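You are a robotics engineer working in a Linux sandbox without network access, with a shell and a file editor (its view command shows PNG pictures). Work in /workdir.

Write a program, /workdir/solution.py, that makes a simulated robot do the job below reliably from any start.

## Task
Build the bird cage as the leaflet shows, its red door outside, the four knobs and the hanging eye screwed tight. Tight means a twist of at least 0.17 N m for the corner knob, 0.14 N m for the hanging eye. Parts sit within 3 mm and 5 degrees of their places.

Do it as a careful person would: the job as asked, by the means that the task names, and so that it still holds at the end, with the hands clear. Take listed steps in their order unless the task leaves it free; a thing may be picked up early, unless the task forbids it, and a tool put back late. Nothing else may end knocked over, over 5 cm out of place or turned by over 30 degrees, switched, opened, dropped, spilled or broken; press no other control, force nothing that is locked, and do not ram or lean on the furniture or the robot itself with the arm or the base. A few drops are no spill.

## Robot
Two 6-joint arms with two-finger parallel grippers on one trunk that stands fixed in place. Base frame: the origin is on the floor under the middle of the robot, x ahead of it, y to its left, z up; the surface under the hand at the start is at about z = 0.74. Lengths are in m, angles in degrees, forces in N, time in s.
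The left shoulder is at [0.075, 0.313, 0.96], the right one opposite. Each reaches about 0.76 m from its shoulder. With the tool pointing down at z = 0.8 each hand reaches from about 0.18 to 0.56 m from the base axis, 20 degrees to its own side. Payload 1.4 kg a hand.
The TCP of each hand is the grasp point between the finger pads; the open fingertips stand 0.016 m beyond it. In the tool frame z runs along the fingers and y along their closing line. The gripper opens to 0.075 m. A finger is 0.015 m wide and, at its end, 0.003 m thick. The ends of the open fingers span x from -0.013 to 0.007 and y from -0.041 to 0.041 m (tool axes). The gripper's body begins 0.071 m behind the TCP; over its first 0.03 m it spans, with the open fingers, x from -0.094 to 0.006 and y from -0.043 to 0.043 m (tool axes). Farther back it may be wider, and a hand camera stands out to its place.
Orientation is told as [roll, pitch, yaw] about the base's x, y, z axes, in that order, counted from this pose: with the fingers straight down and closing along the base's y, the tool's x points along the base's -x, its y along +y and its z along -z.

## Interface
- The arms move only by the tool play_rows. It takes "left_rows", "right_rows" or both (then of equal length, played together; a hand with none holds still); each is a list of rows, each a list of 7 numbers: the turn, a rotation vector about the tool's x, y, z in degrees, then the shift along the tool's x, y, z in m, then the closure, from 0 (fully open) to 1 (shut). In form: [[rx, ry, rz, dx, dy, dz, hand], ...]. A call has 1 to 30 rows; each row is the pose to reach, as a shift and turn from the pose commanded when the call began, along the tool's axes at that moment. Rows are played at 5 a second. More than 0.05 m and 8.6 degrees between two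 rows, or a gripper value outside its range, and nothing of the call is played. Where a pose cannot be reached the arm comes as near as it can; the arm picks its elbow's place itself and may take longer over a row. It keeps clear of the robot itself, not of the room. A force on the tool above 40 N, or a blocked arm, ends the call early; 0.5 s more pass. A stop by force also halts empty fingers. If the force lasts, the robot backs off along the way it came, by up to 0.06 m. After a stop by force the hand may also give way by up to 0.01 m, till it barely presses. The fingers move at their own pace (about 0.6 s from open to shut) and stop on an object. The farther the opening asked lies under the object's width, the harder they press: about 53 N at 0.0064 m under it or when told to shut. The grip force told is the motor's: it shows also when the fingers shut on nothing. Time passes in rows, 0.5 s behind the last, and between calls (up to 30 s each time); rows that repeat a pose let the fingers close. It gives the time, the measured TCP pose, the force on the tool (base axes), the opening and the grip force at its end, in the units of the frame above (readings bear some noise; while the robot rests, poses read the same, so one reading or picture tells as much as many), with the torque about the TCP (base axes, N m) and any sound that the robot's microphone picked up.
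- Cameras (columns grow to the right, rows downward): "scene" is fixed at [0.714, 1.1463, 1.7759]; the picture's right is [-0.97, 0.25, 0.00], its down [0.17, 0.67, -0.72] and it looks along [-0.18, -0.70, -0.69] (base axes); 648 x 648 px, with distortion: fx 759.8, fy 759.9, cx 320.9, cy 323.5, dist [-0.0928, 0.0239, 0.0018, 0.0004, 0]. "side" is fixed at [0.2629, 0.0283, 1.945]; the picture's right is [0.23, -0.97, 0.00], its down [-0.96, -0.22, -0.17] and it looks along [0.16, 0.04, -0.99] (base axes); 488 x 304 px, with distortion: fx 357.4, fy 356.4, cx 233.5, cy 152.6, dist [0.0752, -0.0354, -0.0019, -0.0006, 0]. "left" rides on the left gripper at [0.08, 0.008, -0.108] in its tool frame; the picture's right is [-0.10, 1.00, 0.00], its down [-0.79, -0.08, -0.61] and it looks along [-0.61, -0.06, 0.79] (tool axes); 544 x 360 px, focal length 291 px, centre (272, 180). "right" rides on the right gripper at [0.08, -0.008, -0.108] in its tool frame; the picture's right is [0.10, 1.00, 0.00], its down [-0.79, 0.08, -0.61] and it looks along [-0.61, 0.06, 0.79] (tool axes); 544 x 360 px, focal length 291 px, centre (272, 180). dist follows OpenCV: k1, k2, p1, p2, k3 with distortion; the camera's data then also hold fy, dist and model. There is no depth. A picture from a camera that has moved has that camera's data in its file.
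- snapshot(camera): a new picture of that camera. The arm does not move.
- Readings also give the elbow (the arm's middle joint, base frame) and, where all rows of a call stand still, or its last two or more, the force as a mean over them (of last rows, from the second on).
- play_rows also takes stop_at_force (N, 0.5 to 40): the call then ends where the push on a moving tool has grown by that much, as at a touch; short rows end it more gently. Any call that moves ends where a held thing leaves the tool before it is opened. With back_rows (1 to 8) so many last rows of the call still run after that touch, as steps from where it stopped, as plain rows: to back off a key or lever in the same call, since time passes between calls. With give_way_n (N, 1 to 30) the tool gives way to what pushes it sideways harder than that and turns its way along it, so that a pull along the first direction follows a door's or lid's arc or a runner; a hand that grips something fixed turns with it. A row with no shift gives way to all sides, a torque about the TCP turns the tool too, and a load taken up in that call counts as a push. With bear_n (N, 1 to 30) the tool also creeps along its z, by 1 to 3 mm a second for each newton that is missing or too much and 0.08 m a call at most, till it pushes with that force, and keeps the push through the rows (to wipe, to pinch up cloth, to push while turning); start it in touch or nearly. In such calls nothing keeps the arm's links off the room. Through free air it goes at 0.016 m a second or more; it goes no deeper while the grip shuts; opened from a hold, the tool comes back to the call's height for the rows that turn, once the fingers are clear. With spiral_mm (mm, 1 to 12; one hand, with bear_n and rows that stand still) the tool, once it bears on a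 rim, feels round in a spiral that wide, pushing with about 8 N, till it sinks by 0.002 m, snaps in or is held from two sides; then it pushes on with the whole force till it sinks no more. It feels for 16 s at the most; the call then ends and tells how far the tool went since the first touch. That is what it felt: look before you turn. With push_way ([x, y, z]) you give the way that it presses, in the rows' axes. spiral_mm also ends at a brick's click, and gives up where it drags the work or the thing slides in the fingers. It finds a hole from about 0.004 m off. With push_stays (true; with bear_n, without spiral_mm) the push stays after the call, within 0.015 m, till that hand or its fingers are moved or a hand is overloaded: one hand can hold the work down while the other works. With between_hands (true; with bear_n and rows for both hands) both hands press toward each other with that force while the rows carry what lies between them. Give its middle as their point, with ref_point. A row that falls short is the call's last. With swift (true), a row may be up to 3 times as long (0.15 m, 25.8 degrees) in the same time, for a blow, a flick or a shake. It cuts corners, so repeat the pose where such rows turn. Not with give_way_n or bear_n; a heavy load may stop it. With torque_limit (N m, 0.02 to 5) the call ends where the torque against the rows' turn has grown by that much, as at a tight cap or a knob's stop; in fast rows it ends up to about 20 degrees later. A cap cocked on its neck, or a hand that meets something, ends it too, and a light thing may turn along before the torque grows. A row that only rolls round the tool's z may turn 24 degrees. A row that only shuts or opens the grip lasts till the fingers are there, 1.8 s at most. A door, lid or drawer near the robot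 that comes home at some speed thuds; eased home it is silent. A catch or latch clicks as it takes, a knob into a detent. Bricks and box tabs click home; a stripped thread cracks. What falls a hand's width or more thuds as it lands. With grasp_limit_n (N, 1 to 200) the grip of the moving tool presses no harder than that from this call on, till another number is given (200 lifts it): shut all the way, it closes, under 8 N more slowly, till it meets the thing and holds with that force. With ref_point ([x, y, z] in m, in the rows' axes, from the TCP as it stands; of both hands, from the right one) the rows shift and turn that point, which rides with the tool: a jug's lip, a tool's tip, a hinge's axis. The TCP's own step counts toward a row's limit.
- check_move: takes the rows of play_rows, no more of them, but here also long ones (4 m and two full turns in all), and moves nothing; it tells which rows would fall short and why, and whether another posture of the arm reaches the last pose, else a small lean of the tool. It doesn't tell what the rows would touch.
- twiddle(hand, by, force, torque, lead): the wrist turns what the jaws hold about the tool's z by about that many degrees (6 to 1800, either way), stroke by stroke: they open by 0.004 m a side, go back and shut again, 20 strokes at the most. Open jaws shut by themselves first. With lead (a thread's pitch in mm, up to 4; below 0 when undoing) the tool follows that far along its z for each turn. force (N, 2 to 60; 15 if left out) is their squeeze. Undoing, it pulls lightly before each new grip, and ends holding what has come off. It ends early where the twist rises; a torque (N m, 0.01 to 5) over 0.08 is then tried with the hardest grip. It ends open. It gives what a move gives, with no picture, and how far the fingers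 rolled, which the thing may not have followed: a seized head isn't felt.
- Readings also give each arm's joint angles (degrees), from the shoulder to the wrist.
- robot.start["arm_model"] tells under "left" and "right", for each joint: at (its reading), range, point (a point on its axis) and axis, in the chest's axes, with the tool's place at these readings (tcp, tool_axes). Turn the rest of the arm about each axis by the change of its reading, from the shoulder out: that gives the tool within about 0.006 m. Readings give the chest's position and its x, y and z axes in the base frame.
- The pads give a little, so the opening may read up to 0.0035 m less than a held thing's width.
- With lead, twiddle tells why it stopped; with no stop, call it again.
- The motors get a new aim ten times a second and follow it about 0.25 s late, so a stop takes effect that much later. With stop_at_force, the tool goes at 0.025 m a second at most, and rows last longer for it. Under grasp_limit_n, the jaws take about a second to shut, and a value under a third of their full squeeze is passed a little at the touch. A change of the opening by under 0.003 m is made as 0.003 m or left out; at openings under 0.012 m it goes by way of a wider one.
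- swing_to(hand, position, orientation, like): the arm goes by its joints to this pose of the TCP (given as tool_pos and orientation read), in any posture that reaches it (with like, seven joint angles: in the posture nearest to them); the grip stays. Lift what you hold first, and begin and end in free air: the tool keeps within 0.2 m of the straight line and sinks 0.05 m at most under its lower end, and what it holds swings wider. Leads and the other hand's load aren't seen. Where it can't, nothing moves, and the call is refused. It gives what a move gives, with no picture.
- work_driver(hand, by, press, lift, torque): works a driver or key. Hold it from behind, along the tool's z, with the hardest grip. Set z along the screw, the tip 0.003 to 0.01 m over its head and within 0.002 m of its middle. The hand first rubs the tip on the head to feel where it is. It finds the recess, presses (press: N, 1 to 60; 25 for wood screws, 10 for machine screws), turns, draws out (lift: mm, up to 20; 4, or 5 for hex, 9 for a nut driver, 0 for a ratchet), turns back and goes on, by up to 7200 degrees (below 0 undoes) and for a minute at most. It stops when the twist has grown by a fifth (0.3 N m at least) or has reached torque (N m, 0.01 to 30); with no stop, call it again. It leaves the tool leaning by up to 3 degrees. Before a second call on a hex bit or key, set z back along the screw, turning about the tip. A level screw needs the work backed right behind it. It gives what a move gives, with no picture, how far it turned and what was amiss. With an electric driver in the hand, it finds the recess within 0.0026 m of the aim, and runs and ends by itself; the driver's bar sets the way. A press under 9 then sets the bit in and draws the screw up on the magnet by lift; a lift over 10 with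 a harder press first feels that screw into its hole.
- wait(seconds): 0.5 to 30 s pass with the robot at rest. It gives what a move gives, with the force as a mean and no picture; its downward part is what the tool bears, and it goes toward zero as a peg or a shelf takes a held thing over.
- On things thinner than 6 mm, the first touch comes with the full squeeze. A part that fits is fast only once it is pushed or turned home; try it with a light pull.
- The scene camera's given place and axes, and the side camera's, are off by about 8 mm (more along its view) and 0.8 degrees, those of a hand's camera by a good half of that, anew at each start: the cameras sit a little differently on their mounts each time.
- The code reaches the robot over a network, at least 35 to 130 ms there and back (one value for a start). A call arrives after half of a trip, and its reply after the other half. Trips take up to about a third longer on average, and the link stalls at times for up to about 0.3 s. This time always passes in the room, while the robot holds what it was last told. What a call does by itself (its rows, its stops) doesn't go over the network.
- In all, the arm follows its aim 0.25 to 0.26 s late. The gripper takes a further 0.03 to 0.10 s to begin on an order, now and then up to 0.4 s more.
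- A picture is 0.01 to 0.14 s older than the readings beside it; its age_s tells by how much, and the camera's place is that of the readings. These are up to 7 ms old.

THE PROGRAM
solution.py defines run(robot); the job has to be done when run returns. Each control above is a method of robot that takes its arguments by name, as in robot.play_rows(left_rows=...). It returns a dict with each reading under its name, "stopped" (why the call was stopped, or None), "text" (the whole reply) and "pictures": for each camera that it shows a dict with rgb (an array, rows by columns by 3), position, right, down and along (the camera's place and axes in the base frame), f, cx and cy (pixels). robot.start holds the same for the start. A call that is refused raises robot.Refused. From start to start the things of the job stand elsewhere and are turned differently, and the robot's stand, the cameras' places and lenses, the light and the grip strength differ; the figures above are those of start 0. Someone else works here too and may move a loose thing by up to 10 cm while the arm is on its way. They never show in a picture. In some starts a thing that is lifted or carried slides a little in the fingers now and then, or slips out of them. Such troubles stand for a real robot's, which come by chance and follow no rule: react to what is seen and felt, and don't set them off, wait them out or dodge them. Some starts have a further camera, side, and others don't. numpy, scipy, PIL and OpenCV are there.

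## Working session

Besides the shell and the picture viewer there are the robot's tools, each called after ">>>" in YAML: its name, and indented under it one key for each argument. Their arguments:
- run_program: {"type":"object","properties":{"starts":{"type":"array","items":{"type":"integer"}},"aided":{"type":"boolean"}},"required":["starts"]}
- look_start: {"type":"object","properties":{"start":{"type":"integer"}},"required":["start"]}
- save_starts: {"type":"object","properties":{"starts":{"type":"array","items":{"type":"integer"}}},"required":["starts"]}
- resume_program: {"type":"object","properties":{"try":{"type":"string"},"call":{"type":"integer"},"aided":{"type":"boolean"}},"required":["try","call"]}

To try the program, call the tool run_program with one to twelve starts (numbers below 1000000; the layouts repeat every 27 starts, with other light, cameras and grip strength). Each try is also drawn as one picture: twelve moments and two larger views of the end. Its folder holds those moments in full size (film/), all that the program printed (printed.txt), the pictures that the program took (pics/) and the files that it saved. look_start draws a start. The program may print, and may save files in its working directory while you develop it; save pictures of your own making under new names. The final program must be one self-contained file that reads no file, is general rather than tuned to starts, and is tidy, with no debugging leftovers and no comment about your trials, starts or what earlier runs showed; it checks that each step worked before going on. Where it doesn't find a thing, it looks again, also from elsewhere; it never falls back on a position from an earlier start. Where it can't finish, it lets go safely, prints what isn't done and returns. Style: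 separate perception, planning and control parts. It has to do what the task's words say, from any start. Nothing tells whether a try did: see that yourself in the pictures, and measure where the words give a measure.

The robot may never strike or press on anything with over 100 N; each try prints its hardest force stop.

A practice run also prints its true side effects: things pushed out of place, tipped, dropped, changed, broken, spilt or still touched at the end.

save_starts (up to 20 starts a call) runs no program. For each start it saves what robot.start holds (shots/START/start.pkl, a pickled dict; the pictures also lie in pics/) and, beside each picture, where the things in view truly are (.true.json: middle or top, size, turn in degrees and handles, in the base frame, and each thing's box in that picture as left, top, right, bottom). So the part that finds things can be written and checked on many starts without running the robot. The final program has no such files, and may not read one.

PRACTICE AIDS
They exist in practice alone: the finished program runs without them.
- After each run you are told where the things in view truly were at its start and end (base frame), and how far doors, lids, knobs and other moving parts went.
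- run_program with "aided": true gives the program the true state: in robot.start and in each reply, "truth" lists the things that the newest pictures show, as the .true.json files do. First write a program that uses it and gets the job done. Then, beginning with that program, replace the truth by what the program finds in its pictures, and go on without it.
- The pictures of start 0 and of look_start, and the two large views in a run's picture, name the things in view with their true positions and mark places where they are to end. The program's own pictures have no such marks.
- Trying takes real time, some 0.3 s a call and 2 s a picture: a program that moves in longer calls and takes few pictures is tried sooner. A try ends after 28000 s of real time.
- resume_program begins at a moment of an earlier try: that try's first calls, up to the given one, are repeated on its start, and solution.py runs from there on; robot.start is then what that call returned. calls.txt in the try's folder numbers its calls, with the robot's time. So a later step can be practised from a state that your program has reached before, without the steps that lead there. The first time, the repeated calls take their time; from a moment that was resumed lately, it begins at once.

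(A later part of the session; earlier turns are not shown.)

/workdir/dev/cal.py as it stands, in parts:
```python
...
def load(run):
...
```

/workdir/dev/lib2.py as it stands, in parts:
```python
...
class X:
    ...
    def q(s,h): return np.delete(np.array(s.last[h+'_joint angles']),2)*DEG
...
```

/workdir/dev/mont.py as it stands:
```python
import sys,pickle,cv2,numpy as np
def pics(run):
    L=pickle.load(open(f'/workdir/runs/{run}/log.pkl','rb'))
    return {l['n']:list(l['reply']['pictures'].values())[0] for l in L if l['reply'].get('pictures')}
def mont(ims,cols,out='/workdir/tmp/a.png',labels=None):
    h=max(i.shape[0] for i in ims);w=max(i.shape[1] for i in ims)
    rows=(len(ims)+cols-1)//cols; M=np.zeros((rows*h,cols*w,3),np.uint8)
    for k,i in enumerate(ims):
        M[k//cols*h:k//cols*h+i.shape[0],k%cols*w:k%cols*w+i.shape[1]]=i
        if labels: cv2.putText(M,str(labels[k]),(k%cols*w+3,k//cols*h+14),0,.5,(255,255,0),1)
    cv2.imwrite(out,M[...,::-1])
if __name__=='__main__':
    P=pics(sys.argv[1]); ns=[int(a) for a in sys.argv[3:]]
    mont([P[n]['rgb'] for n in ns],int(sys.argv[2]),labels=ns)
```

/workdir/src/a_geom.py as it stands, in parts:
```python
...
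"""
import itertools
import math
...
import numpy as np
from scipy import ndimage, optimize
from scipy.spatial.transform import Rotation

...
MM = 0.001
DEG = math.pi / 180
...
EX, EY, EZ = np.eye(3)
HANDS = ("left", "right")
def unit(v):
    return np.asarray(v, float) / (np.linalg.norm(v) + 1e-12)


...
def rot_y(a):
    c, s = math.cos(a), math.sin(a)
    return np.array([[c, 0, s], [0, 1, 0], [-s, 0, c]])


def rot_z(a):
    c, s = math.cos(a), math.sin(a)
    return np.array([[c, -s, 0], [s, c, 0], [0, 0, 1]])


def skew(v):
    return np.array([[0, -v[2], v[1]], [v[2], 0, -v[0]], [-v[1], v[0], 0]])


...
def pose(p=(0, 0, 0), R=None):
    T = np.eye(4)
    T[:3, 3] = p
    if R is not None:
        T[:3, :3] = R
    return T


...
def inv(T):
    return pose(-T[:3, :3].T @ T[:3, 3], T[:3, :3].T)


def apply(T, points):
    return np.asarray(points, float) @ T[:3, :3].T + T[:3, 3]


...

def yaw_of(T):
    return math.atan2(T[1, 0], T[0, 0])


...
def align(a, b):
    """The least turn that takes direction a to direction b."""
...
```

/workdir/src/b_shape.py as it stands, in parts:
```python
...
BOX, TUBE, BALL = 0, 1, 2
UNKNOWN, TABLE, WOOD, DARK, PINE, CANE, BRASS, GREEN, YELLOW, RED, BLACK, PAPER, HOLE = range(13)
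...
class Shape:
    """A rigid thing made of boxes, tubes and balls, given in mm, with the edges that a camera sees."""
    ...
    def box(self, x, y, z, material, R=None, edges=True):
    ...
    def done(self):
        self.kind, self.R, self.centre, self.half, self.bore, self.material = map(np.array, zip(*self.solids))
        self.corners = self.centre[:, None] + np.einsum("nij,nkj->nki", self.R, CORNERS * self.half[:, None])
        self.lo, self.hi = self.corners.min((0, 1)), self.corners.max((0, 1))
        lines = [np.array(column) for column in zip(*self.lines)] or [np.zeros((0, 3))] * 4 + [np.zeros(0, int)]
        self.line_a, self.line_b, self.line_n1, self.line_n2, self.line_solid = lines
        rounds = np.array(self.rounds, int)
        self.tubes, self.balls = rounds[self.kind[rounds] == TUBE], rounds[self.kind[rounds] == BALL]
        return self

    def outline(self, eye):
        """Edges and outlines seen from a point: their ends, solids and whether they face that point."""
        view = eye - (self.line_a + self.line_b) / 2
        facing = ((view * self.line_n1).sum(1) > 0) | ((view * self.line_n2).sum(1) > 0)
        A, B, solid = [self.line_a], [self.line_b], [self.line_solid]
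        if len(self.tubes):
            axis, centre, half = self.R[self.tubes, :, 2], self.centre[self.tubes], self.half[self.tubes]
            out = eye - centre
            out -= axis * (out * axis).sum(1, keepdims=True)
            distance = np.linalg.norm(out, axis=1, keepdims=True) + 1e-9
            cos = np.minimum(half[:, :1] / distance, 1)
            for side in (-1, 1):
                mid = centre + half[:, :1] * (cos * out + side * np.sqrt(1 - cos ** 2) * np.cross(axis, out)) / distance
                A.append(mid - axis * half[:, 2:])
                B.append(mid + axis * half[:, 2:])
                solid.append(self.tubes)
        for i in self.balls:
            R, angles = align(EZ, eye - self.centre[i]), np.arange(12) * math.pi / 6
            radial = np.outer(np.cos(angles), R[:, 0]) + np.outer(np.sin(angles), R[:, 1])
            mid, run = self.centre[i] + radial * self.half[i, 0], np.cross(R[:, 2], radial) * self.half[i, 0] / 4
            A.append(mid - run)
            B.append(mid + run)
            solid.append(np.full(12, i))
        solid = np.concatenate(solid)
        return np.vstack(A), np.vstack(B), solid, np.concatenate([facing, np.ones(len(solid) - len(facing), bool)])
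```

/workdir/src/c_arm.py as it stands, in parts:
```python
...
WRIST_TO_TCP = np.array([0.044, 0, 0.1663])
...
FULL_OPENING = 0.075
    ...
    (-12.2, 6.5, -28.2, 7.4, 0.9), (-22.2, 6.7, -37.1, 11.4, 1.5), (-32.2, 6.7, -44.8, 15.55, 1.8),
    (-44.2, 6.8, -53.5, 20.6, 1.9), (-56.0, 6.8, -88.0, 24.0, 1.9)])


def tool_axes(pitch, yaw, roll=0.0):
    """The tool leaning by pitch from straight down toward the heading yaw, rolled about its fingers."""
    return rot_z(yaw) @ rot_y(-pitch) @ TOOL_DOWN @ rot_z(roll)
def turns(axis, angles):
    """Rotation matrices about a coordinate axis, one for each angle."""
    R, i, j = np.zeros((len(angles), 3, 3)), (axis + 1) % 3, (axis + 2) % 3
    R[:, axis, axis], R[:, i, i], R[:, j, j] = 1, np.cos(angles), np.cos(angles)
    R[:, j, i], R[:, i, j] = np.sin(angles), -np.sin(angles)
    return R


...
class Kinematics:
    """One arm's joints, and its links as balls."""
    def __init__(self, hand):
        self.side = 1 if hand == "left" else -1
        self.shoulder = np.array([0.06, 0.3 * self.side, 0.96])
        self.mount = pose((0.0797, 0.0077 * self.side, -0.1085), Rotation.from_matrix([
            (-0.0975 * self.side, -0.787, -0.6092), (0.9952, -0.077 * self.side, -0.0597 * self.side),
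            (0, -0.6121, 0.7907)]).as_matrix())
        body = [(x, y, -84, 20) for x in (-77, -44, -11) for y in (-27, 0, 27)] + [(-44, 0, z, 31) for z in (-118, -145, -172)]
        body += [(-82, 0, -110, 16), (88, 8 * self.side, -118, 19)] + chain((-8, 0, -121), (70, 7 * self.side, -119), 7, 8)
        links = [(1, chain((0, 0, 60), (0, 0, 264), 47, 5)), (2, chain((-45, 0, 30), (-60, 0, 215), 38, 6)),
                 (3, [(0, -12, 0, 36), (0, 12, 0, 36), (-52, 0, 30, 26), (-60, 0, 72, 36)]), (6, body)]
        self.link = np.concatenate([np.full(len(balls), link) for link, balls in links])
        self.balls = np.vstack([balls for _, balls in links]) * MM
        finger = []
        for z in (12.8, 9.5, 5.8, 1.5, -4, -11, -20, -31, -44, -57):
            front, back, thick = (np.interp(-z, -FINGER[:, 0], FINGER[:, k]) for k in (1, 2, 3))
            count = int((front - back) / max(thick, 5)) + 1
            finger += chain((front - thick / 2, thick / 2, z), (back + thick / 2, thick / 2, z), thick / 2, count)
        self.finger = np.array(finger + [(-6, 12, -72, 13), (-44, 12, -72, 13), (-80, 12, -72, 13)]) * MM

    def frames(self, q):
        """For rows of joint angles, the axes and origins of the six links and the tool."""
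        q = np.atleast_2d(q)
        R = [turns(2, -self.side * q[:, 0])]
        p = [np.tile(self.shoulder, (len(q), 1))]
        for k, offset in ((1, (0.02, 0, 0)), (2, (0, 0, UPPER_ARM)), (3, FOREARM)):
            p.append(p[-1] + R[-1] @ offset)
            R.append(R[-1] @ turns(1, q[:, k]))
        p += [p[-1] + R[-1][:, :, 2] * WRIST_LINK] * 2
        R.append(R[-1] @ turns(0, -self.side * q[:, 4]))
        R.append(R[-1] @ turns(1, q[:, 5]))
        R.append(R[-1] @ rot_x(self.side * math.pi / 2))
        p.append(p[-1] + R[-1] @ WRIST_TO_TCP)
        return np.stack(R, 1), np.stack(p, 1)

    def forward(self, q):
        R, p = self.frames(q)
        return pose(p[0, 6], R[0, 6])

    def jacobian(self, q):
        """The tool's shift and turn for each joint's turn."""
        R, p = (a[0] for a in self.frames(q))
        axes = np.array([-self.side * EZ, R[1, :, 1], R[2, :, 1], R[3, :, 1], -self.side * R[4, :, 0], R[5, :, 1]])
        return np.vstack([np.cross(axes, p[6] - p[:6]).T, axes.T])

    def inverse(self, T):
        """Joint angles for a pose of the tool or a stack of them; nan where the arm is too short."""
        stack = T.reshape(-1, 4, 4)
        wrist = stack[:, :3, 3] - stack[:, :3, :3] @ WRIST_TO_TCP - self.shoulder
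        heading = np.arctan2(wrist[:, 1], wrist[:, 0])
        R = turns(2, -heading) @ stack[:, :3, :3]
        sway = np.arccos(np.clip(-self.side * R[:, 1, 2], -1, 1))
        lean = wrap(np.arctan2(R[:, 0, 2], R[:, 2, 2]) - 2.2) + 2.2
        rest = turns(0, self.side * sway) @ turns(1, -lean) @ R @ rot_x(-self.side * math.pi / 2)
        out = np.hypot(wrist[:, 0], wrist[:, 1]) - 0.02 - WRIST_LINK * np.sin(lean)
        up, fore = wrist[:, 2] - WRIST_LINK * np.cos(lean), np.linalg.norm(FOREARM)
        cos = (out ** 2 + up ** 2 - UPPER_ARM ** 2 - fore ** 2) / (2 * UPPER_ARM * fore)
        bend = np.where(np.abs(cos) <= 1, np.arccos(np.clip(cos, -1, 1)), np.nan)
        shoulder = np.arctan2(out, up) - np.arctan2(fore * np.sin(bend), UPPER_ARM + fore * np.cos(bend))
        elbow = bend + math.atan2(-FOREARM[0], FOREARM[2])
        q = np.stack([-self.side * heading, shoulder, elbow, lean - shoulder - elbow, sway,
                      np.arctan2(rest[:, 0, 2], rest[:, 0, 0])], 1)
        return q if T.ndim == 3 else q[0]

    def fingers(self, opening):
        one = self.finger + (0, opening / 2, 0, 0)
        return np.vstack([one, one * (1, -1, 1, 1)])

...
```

View /workdir/start0/pics/000_scene.png

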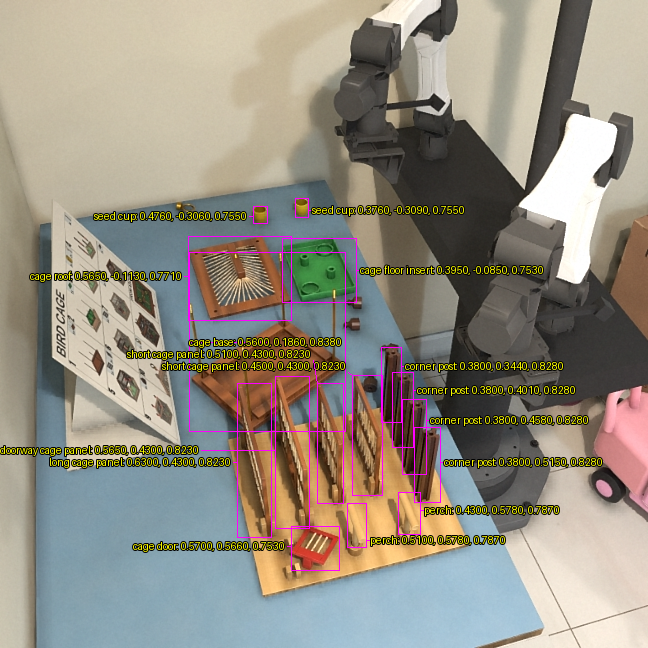

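```bash
cd /workdir/src; python - <<'EOF'
import re
s=open('a_geom.py').read()
s=s.replace('''from scipy import ndimage, optimize
from scipy.spatial.transform''','''from scipy.sparse import csgraph
from scipy.spatial.transform''')
s=s.replace('''def yaw_of(T):''','''def lever(arm):
    """Carries a small shift and turn to a point that lies an arm's length away."""
    return np.block([[np.eye(3), -skew(arm)], [np.zeros((3, 3)), np.eye(3)]])


def twice(R):
    """Turns the shift and the turn of a small motion alike."""
    return np.kron(np.eye(2), R)


def spread(shift, turn):
    """The covariance of a pose, from its deviations in mm and in degrees."""
    return np.diag(np.concatenate([np.broadcast_to(shift, 3) * MM, np.broadcast_to(turn, 3) * DEG]) ** 2)


def yaw_of(T):''')
open('a_geom.py','w').write(s)

s=open('b_shape.py').read()
s=s.replace('''        self.lo, self.hi = self.corners.min((0, 1)), self.corners.max((0, 1))
''','''        self.lo, self.hi = self.corners.min((0, 1)), self.corners.max((0, 1))
        self.axes = self.R.transpose(1, 2, 0).reshape(3, -1)
        self.origin = np.einsum("nji,nj->in", self.R, self.centre)
''')
s=s.replace('''    def outline(self, eye):''','''    def distance(self, points):
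        """How far points are from the nearest solid; negative inside."""
        x, y, z = ((points @ self.axes).reshape(len(points), 3, -1) - self.origin).transpose(1, 0, 2)
        boxes, radius = self.kind == BOX, np.sqrt(x * x + y * y + z * z * (self.kind == BALL))
        ring = np.maximum(radius - self.half[:, 0], np.where(self.bore > 0, self.bore, -1) - radius)
        x, y = np.where(boxes, np.abs(x) - self.half[:, 0], ring), np.where(boxes, np.abs(y) - self.half[:, 1], -1)
        z = np.where(self.kind == BALL, -1, np.abs(z) - self.half[:, 2])
        outside = np.sqrt(np.maximum(x, 0) ** 2 + np.maximum(y, 0) ** 2 + np.maximum(z, 0) ** 2)
        return (outside + np.minimum(np.maximum(np.maximum(x, y), z), 0)).min(1)

    def skin(self, count, rng):
        """Points spread evenly over the surface, their normals and materials, and the area of each."""
        a, b, c = self.half.T
        faces = np.where((self.kind == BOX)[:, None], 8 * np.stack([b * c, a * c, a * b], 1),
                         math.pi * np.stack([4 * a * c, 4 * self.bore * c, 2 * (a * a - self.bore ** 2)], 1))
        faces[self.kind == BALL, 1:] = 0
        steps = (np.arange(count) + 0.5) / count * faces.sum()
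        solid, face = np.divmod(np.searchsorted(np.cumsum(faces), steps), 3)
        half, bore, kind = self.half[solid], self.bore[solid], self.kind[solid]
        normal = np.eye(3)[face] * rng.choice((-1, 1), (count, 1))
        point = np.where(normal != 0, normal, rng.uniform(-1, 1, (count, 3))) * half
        angle = np.arange(count) * 2.39996
        radial = np.stack([np.cos(angle), np.sin(angle), np.zeros(count)], 1)
        radius = np.choose(face, (half[:, 0], bore, np.sqrt(rng.uniform(bore ** 2, half[:, 0] ** 2))))
        tube, ball = kind == TUBE, kind == BALL
        point[tube, :2] = (radial * radius[:, None])[tube, :2]
        normal[tube & (face < 2)] = (radial * (1 - 2 * face[:, None]))[tube & (face < 2)]
        height = point[ball, 2:] / half[ball, 2:]
        normal[ball] = radial[ball] * np.sqrt(1 - height ** 2) + height * EZ
        point[ball] = normal[ball] * half[ball]
        point, normal = (np.einsum("nij,nj->ni", self.R[solid], v) for v in (point, normal))
        point += self.centre[solid]
        bare = self.distance(point + 0.5 * MM * normal) > 0.2 * MM
        return point[bare], normal[bare], self.material[solid][bare], faces.sum() / count

    def cover(self, size):
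        """Balls of about that size that together enclose the shape."""
        counts = np.ceil((self.hi - self.lo) / size).astype(int)
        cell = (self.hi - self.lo) / counts
        centres = self.lo + cell * (np.array(list(np.ndindex(*counts))) + 0.5)
        radius = np.linalg.norm(cell) / 2
        centres = centres[self.distance(centres) < 0.9 * radius]
        return np.column_stack([centres, np.full(len(centres), 0.9 * radius)])

    def outline(self, eye):''')
open('b_shape.py','w').write(s)

s=open('c_arm.py').read()
s=s.replace('''    (-44.2, 6.8, -53.5, 20.6, 1.9), (-56.0, 6.8, -88.0, 24.0, 1.9)])
''','''    (-44.2, 6.8, -53.5, 20.6, 1.9), (-56.0, 6.8, -88.0, 24.0, 1.9)])
# The links' masses: link, centre of mass, kg.
MASSES = ((1, (0, 0, 0.13), 0.6), (2, (-0.05, 0, 0.12), 0.6), (3, (0, 0, 0.04), 0.35), (5, (0, 0, 0), 0.35),
          (6, (-0.04, 0, -0.11), 0.7))
''')
s=s.replace('''        self.shoulder = np.array([0.06, 0.3 * self.side, 0.96])
''','''        self.foot = pose((0.06, 0.3 * self.side, 0.96))
''')
s=s.replace('''        R = [turns(2, -self.side * q[:, 0])]
        p = [np.tile(self.shoulder, (len(q), 1))]
''','''        R = [self.foot[:3, :3] @ turns(2, -self.side * q[:, 0])]
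        p = [np.tile(self.foot[:3, 3], (len(q), 1))]
''')
a=s.index('    def forward(self, q):'); b=s.index('    def inverse(self, T):')
s=s[:a]+'''    def forward(self, q):
        """The tool's pose for joint angles, or a stack of poses for rows of them."""
        R, p = self.frames(q)
        T = np.tile(np.eye(4), (len(R), 1, 1))
        T[:, :3, :3], T[:, :3, 3] = R[:, 6], p[:, 6]
        return T if np.ndim(q) == 2 else T[0]

    def axes(self, R):
        return np.stack([-self.side * R[:, 0, :, 2], R[:, 1, :, 1], R[:, 2, :, 1], R[:, 3, :, 1],
                         -self.side * R[:, 4, :, 0], R[:, 5, :, 1]], 1)

    def jacobian(self, q):
        """The tool's shift and turn for each joint's turn."""
        R, p = self.frames(q)
        axes = self.axes(R)[0]
        return np.vstack([np.cross(axes, p[0, 6] - p[0, :6]).T, axes.T])

    def weight(self, q):
        """The torque that the arm's own weight puts on each joint."""
        R, p = self.frames(q)
        axes, torque = self.axes(R), np.zeros((len(R), 6))
        for link, centre, mass in MASSES:
            arms = (p[:, link] + R[:, link] @ centre)[:, None] - p[:, :6]
            torque += (axes * np.cross(arms, -9.8 * mass * EZ)).sum(2) * (np.arange(6) <= link)
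        return torque.reshape(np.shape(q))

'''+s[b:]
s=s.replace('''        stack = T.reshape(-1, 4, 4)
        wrist = stack[:, :3, 3] - stack[:, :3, :3] @ WRIST_TO_TCP - self.shoulder
''','''        stack = inv(self.foot) @ T.reshape(-1, 4, 4)
        wrist = stack[:, :3, 3] - stack[:, :3, :3] @ WRIST_TO_TCP
''')
s=s.replace("        return q if T.ndim == 3 else q[0]\n","        return q.reshape(T.shape[:-2] + (6,))\n")
open('c_arm.py','w').write(s)
EOF
cat c_arm.py | sed -n 28,60p; cd /workdir; python - <<'EOF'
import pickle
d=pickle.load(open('shots/0/start.pkl','rb'))
print([k for k in d])
print({k:(v if k!='rgb' else v.shape) for k,v in d['pictures']['left'].items()})
L=pickle.load(open('runs/009_start1/log.pkl','rb')) if False else None
EOF
ls runs tmp
```

```text
    R[:, j, i], R[:, i, j] = np.sin(angles), -np.sin(angles)
    return R


def chain(a, b, radius, count):
    return [(*p, radius) for p in np.linspace(a, b, count)]


class Kinematics:
    """One arm's joints, and its links as balls."""

    def __init__(self, hand):
        self.side = 1 if hand == "left" else -1
        self.foot = pose((0.06, 0.3 * self.side, 0.96))
        self.mount = pose((0.0797, 0.0077 * self.side, -0.1085), Rotation.from_matrix([
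            (-0.0975 * self.side, -0.787, -0.6092), (0.9952, -0.077 * self.side, -0.0597 * self.side),
            (0, -0.6121, 0.7907)]).as_matrix())
        body = [(x, y, -84, 20) for x in (-77, -44, -11) for y in (-27, 0, 27)] + [(-44, 0, z, 31) for z in (-118, -145, -172)]
        body += [(-82, 0, -110, 16), (88, 8 * self.side, -118, 19)] + chain((-8, 0, -121), (70, 7 * self.side, -119), 7, 8)
        links = [(1, chain((0, 0, 60), (0, 0, 264), 47, 5)), (2, chain((-45, 0, 30), (-60, 0, 215), 38, 6)),
                 (3, [(0, -12, 0, 36), (0, 12, 0, 36), (-52, 0, 30, 26), (-60, 0, 72, 36)]), (6, body)]
        self.link = np.concatenate([np.full(len(balls), link) for link, balls in links])
        self.balls = np.vstack([balls for _, balls in links]) * MM
        finger = []
        for z in (12.8, 9.5, 5.8, 1.5, -4, -11, -20, -31, -44, -57):
            front, back, thick = (np.interp(-z, -FINGER[:, 0], FINGER[:, k]) for k in (1, 2, 3))
            count = int((front - back) / max(thick, 5)) + 1
            finger += chain((front - thick / 2, thick / 2, z), (back + thick / 2, thick / 2, z), thick / 2, count)
        self.finger = np.array(finger + [(-6, 12, -72, 13), (-44, 12, -72, 13), (-80, 12, -72, 13)]) * MM

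    def frames(self, q):
        """For rows of joint angles, the axes and origins of the six links and the tool."""
        q = np.atleast_2d(q)
['stopped', 'text', 'clock', 'left_tool_pos', 'left_orientation', 'left_contact_force', 'left_wrist_torque', 'left_opening', 'left_grip_force', 'left_joint angles', 'left_elbow', 'right_tool_pos', 'right_orientation', 'right_contact_force', 'right_wrist_torque', 'right_opening', 'right_grip_force', 'right_joint angles', 'right_elbow', 'chest position', 'chest axes', 'pictures', 'arm_model']
{'position': array([0.1542, 0.5042, 1.0761]), 'right': array([0.0943, 0.9955, 0.0101]), 'down': array([ 0.791 , -0.0811,  0.6064]), 'along': array([ 0.6045, -0.0492, -0.7951]), 'f': 290.7, 'cx': 272.0, 'cy': 180.0, 'age_s': 0.035, 'rgb': (360, 544, 3)}
runs:
003_start0
004_start8
005_start19
006_start6
007_start1
007_start2
007_start3
008_start1
009_start1

tmp:
a.png
am1.pkl
am2.pkl
am3.pkl
b.png
col.pkl
finger.pkl
loc.py
loc2.py
m0.png
m1.png
m2.png
o1.txt
o2.txt
sets.pkl
sets2.pkl
sets3.pkl
```

```bash
cd /workdir/src; cat > e_kit.py <<'EOF'


# ---------------------------------------------------------------------------- geometry: the kit

PAIR = (-1, 1)
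QUADRANTS = tuple(itertools.product(PAIR, PAIR))


def base_shape():
    shape = Shape().box((-115, 115), (-85, 85), (0, 14), WOOD)
    for k in PAIR:
        shape.box((-90, 90), (60 * k, 80 * k), (14, 22.4), WOOD).box((90 * k, 110 * k), (-60, 60), (14, 22.4), WOOD)
    for k, j in QUADRANTS:
        shape.tube((100 * k, 70 * j, 14), (100 * k, 70 * j, 196), 2, BRASS, rims=False)
    return shape


def tray_shape():
    shape = Shape().box((-86, 86), (-56, 56), (0, 3.8), GREEN)
    for k in PAIR:
        shape.box((-89, 89), (56 * k, 59 * k), (0, 15.6), GREEN).box((86 * k, 89 * k), (-56, 56), (0, 15.6), GREEN)
        shape.tube((28 * k, 22 * k, 3.8), (28 * k, 22 * k, 26), 9.25, GREEN, 6.4)
        shape.tube((60 * k, -31 * k, 3.8), (60 * k, -31 * k, 11.4), 19.7, GREEN, 17.1)
    return shape


def cup_shape():
    return Shape().tube((0, 0, 0), (0, 0, 30), 16, YELLOW, 14).tube((0, 0, 0), (0, 0, 2), 14, YELLOW, edges=False)


def perch_shape():
    return Shape().tube((0, 0, 0), (0, 0, 73), 4.8, CANE).tube((-30, 0, 73), (30, 0, 73), 6, CANE)


def post_shape():
    shape = Shape().box((-6.6, 6.6), (-6.6, 6.6), (0, 160), DARK)
    for k, j in QUADRANTS:
        shape.box((3.7 * k, 10 * k), (3.7 * j, 10 * j), (0, 160), DARK)
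    return shape


def bar_places(count):
    return (np.arange(count) - (count - 1) / 2) * 12.05


def panel_shape(half, bars, gateway=0.0):
    shape, inner = Shape(), half - 8.2
    for k in PAIR:
        shape.box((inner * k, half * k), (-3, 3), (0, 151), WOOD)
    for z in ((0, 10.7), (74.6, 79.3), (137.9, 151)):
        shape.box((-inner, inner), (-3, 3), z, WOOD)
    for x in bar_places(bars):
        shape.tube((x, 0, 79.3 if abs(x) < gateway else 10.7), (x, 0, 137.9), 1.4, CANE, rims=False, edges=False)
    return shape


def doorway_shape():
    shape = panel_shape(93, 13, 30)
    for k in PAIR:
        shape.box((21 * k, 32 * k), (-3, 3), (10.7, 74.6), WOOD, edges=False)
        shape.box((22 * k, 32 * k), (-13, -3), (0, 62), WOOD, edges=False)
    return shape


def door_shape():
    shape = Shape().box((-18, 18), (-2, 2), (0, 8), RED).box((-18, 18), (-2, 2), (50, 66), RED)
    for k in PAIR:
        shape.box((18 * k, 26 * k), (-2, 2), (0, 66), RED)
    for x in (-9, 0, 9):
        shape.tube((x, 0, 8), (x, 0, 50), 1.4, CANE, rims=False, edges=False)
    return shape.box((-7, 7), (-22, -2), (52, 66), RED)


def roof_shape():
    shape = Shape().box((-51.2, 51.2), (-7.6, 7.6), (36.7, 52.5), WOOD).tube((0, 0, 52.5), (0, 0, 63), 2.4, BRASS, rims=False)
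    for k in PAIR:
        shape.box((-115, 115), (58 * k, 85 * k), (0, 7.1), WOOD).box((88 * k, 115 * k), (-58, 58), (0, 7.1), WOOD)
        for share in np.linspace(-1, 1, 13):
            shape.tube((81 * share, 60 * k, 7), (48 * share, 6 * k, 38), 1.4, CANE, rims=False, edges=False)
        for share in np.linspace(-1, 1, 8):
            shape.tube((90 * k, 48 * share, 7), (50 * k, 5 * share, 38), 1.4, CANE, rims=False, edges=False)
    for k, j in QUADRANTS:
        shape.tube((100 * k, 70 * j, 7.1), (100 * k, 70 * j, 7.15), 3, HOLE)
    return shape


def knob_shape():
    shape = Shape().tube((0, 0, 0), (0, 0, 16), 11, DARK).tube((0, 0, 16), (0, 0, 21), 5, DARK, edges=False)
    return shape.ball((0, 0, 24), 5, DARK)


def eye_shape():
    shape, angles = Shape().tube((0, 0, 0), (0, 0, 12), 10, BRASS), np.arange(17) * math.pi / 8
    ring = np.stack([14 * np.sin(angles), 0 * angles, 26 + 14 * np.cos(angles)], 1)
    for a, b in zip(ring, ring[1:]):
        shape.tube(a, b, 2.2, BRASS, rims=False)
    return shape


def rack_shape():
    """The rack, seen from the long panel's slot."""
    shape = Shape().box((-290.6, 30), (-110.3, 185.8), (0, 8), PINE)
    for (x, half), (k, j) in itertools.product(((0, 93), (-60, 93), (-120, 63), (-180, 63)), QUADRANTS):
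        shape.box((x + 3.7 * j, x + 10.5 * j), ((half - 9.5) * k, (half + 2) * k), (8, 48), PINE)
    for x in (-120, -200):
        shape.tube((x, 148, 8), (x, 148, 24.3), 12.2, PINE, 6.4)
    for y in (85, 28.3, -28.3, -85):
        shape.tube((-250, y, 8), (-250, y, 48), 2, BRASS, edges=False)
    for y in (124.5, 157.7):
        shape.box((-11, 5), (y - 5, y + 5), (8, 26), PINE, edges=False)
    return shape


def table_shape():
    return Shape().box((-345.5, 345.5), (-604.5, 604.5), (-25, 0), TABLE)


def leaflet_shape():
    return Shape().box((0, 297), (-205, 205), (-3, 0), PAPER, rot_y(-60 * DEG))


def pinch(centre, across, width, cost=0.0, force=53, gaps=(30, 12), flat=True):
    """A place to hold a part: where the pads meet it (mm), their closing line, and the gaps to come in with."""
    return np.array(centre, float) * MM, unit(across), width * MM, cost, force, np.array(gaps) * MM, flat


def around(count):
    return [(math.cos(a), math.sin(a), 0) for a in np.arange(count) * math.pi / count]


def panel_pinches(half, bars):
    rails = [pinch((x, 0, 144), EY, 6, abs(x) / 60, gaps=(24, 14)) for x in np.linspace(12 - half, half - 12, 7)]
    stiles = [pinch(((half - 5) * k, 0, z), EY, 6, 1.5, gaps=(24, 14)) for k in PAIR for z in (130, 77)]
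    span = 3 if bars % 2 else 4
    return rails + stiles + [pinch((0, 0, z), EX, 12.05 * (span - 1) + 2.8, 2.0, 30, (5,), False) for z in (122, 104)]


class Grasp:
    """The tool's pose in a part's frame, with the pinch that it makes."""

    def __init__(self, tool, hold, opening, cost):
        self.tool, self.opening, self.cost = tool, min(opening, FULL_OPENING), cost
        self.centre, self.across, self.width, _, self.force, _, self.flat = self.hold = hold


class Kind:
    """A sort of part: its shape, its symmetry, the ways it can lie and the ways to hold it."""

    def __init__(self, shape, folds=1, ups=(EZ,), stands=0, pinches=()):
        self.shape, self.pinches = shape.done(), pinches
        self.twins = [pose(R=rot_z(2 * math.pi * k / folds)) for k in range(folds)]
        self.middle = (shape.lo + shape.hi) / 2
        self.radius = np.linalg.norm(shape.hi - shape.lo) / 2
        self.points, self.normals, self.materials, self.area = shape.skin(1500, np.random.default_rng(0))
        self.rests = [self.resting(align(up, EZ)) for up in ups]
        self.stands = self.rests[:stands]

    def resting(self, R):
        """The pose in which the part, turned by R, lies on the plane z = 0 with its middle over the origin."""
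        return pose(-(R @ self.middle) * (1, 1, 0) - (self.points @ R[2]).min() * EZ, R)

    @functools.cached_property
    def balls(self):
        return self.shape.cover(min(0.022, self.radius / 2))

    @functools.cached_property
    def grasps(self):
        """Every pinch from every side from which the hand gets at it without touching the part."""
        hand, found = Kinematics("left"), []
        for hold in self.pinches:
            centre, across, width, cost, _, gaps, _ = hold
            palm = hand.balls[hand.link == 6]
            balls = np.vstack([hand.fingers(width + gaps[-1]), hand.fingers(width + 0.004), palm + (0, 0, 0, 0.004),
                               palm * (1, -1, 1, 1) + (0, 0, 0, 0.004)])
            for angle, flip, depth in itertools.product(np.arange(24) * 15 * DEG, PAIR, (0.0, 0.005, 0.010)):
                tool = pose(centre, align(EY, across * flip) @ rot_y(angle)) @ pose(-depth * EZ)
                if (self.shape.distance(apply(tool, balls[:, :3])) > balls[:, 3]).all():
                    found += [Grasp(tool, hold, width + slack, cost + 30 * abs(depth - 0.003) + 0.3 * (slack < gaps[0]))
                              for slack in gaps]
        return found

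    def nearest_twin(self, T, other):
        """Of the poses that look the same as T, the one that is turned least from another."""
        return max((T @ twin for twin in self.twins), key=lambda U: np.trace(U[:3, :3].T @ other[:3, :3]))


FLAT = (EY, -EY)
KINDS = {
    "table": Kind(table_shape()),
    "leaflet": Kind(leaflet_shape()),
    "rack": Kind(rack_shape()),
    "base": Kind(base_shape(), 2, pinches=[
        pinch((x, 70 * k, 19.5), EY, 20, gaps=(24, 14)) for x in (-55, 0, 55) for k in PAIR] + [
        pinch((100 * k, y, 19.5), EX, 20, gaps=(24, 14)) for y in (-25, 25) for k in PAIR]),
    "tray": Kind(tray_shape(), 2, stands=1, pinches=[
        pinch((28 * k, 22 * k, 19), across, 18.5, flat=False, gaps=(22,)) for k in PAIR for across in around(12)]),
    "cup": Kind(cup_shape(), 24, (EZ, EX, -EZ), 1, [pinch((0, 0, 21), across, 32, 0, 18, (26, 12), False)
                                                   for across in around(12)]),
    "perch": Kind(perch_shape(), 2, (EZ, *FLAT), pinches=[
        pinch((0, 0, 73), EY, 12, gaps=(24, 12)), pinch((0, 0, 73), EX, 60, 0.3, gaps=(15,))] + [
        pinch((0, 0, 52), across, 9.6, 0.6, flat=False, gaps=(24, 12)) for across in around(6)]),
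    "post": Kind(post_shape(), 4, (EZ, EX), pinches=[
        pinch((0, 0, z), across, 20, abs(z - 125) / 100, gaps=(26, 14)) for z in (80, 105, 125, 145) for across in (EX, EY)]),
    "short": Kind(panel_shape(63, 8), 2, (EZ, EY), pinches=panel_pinches(63, 8)),
    "long": Kind(panel_shape(93, 13), 2, (EZ, EY), pinches=panel_pinches(93, 13)),
    "doorway": Kind(doorway_shape(), 1, (EZ, EY, (0, -1, 0.1)), pinches=panel_pinches(93, 13)),
    "door": Kind(door_shape(), 1, ((0, math.sin(69 * DEG), math.cos(69 * DEG)), -EY), pinches=[
        pinch((0, -14, 59), EX, 14, gaps=(22, 12))] + [pinch((0, 0, z), EX, 52, 0.4, 35, (20, 12)) for z in (14, 33, 56)] + [
        pinch((x, 0, z), EY, 4, 0.8, gaps=(20,)) for x, z in ((0, 5), (-21, 33), (21, 33), (-18, 58), (18, 58))]),
    "roof": Kind(roof_shape(), 2, stands=1, pinches=[pinch((x, 0, 47), EY, 15.2, abs(x) / 60, gaps=(20,)) for x in (-24, 0, 24)] + [
        pinch((0, 0, 58), across, 4.8, 2.0, flat=False, gaps=(20,)) for across in around(6)]),
    "knob": Kind(knob_shape(), 24, (EX, EZ), pinches=[pinch((0, 0, 9), across, 21.5, flat=False, gaps=(24, 12))
                                                     for across in around(12)]),
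    "eye": Kind(eye_shape(), 2, ((0, 1, -0.2), EZ), pinches=[
        pinch((0, 0, 7), across, 19.5, flat=False, gaps=(24, 12)) for across in around(12)] + [
        pinch((0, 0, 27), EY, 4.4, 0.3, gaps=(22,)), pinch((0, 0, 26), EX, 32.4, 0.8, flat=False, gaps=(22, 12))]),
}
EOF
sed -i 's/^import itertools/import functools\nimport itertools/' a_geom.py
cat > ../dev/env.py <<'EOF'
import os
os.environ['OMP_NUM_THREADS']='1';os.environ['OPENBLAS_NUM_THREADS']='1'
import glob,pickle,json,time,sys
for _f in sorted(glob.glob('/workdir/src/*.py')): exec(compile(open(_f).read(),_f,'exec'))
np.set_printoptions(precision=2,suppress=True,linewidth=200)
from mont import mont
def start_of(n): return pickle.load(open(f'/workdir/shots/{n}/start.pkl','rb'))
EOF
cd ../dev; cat > t.py <<'EOF'
from env import *
for n,k in KINDS.items():
    t=time.time(); print(n,len(k.shape.kind),len(k.points),len(k.balls),len(k.grasps),round(time.time()-t,2))
E=[]
for s in range(40):
    d=start_of(s)
    for h in HANDS:
        T=Kinematics(h).forward(np.delete(np.array(d[h+'_joint angles']),2)*DEG); E.append(T[:3,3]-d[h+'_tool_pos'])
print(np.abs(E).max(0)*1e3, {tuple(start_of(s)['chest position']) for s in range(40)})
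EOF
python t.py
```

```text
table 1 1500 3520 0 0.0
leaflet 1 1500 380 0 0.0
rack 25 1474 317 0 0.0
base 9 1212 232 0 0.16
tray 9 1356 94 1098 0.39
cup 2 1427 25 3456 0.17
perch 2 1420 6 1442 0.11
post 5 1028 8 1720 0.12
short 13 1412 42 1660 0.24
long 18 1411 63 1464 0.26
doorway 22 1342 61 1461 0.29
door 8 1357 16 1406 0.15
roof 52 1425 128 134 0.3
knob 3 1298 27 3456 0.17
eye 17 1201 18 2898 0.28
[0.59 0.5  0.46] {(-0.0001, -0.0, 0.9599), (0.0001, 0.0001, 0.96), (-0.0, -0.0001, 0.96), (0.0001, -0.0001, 0.9598), (0.0001, -0.0, 0.9601), (-0.0, 0.0, 0.9599), (0.0, 0.0001, 0.9602), (-0.0001, -0.0002, 0.9601), (0.0001, 0.0001, 0.9599), (-0.0, -0.0001, 0.9599), (-0.0002, -0.0, 0.9602), (-0.0002, 0.0001, 0.96), (-0.0, 0.0001, 0.96), (-0.0, 0.0002, 0.9599), (0.0, 0.0, 0.9602), (0.0001, -0.0001, 0.96), (-0.0001, 0.0001, 0.96), (0.0002, 0.0001, 0.96), (0.0, 0.0001, 0.9599), (-0.0, -0.0, 0.9601), (-0.0001, -0.0, 0.96), (0.0001, 0.0001, 0.9601), (0.0001, -0.0001, 0.9599), (-0.0001, -0.0001, 0.9601), (-0.0, 0.0, 0.96)}
```

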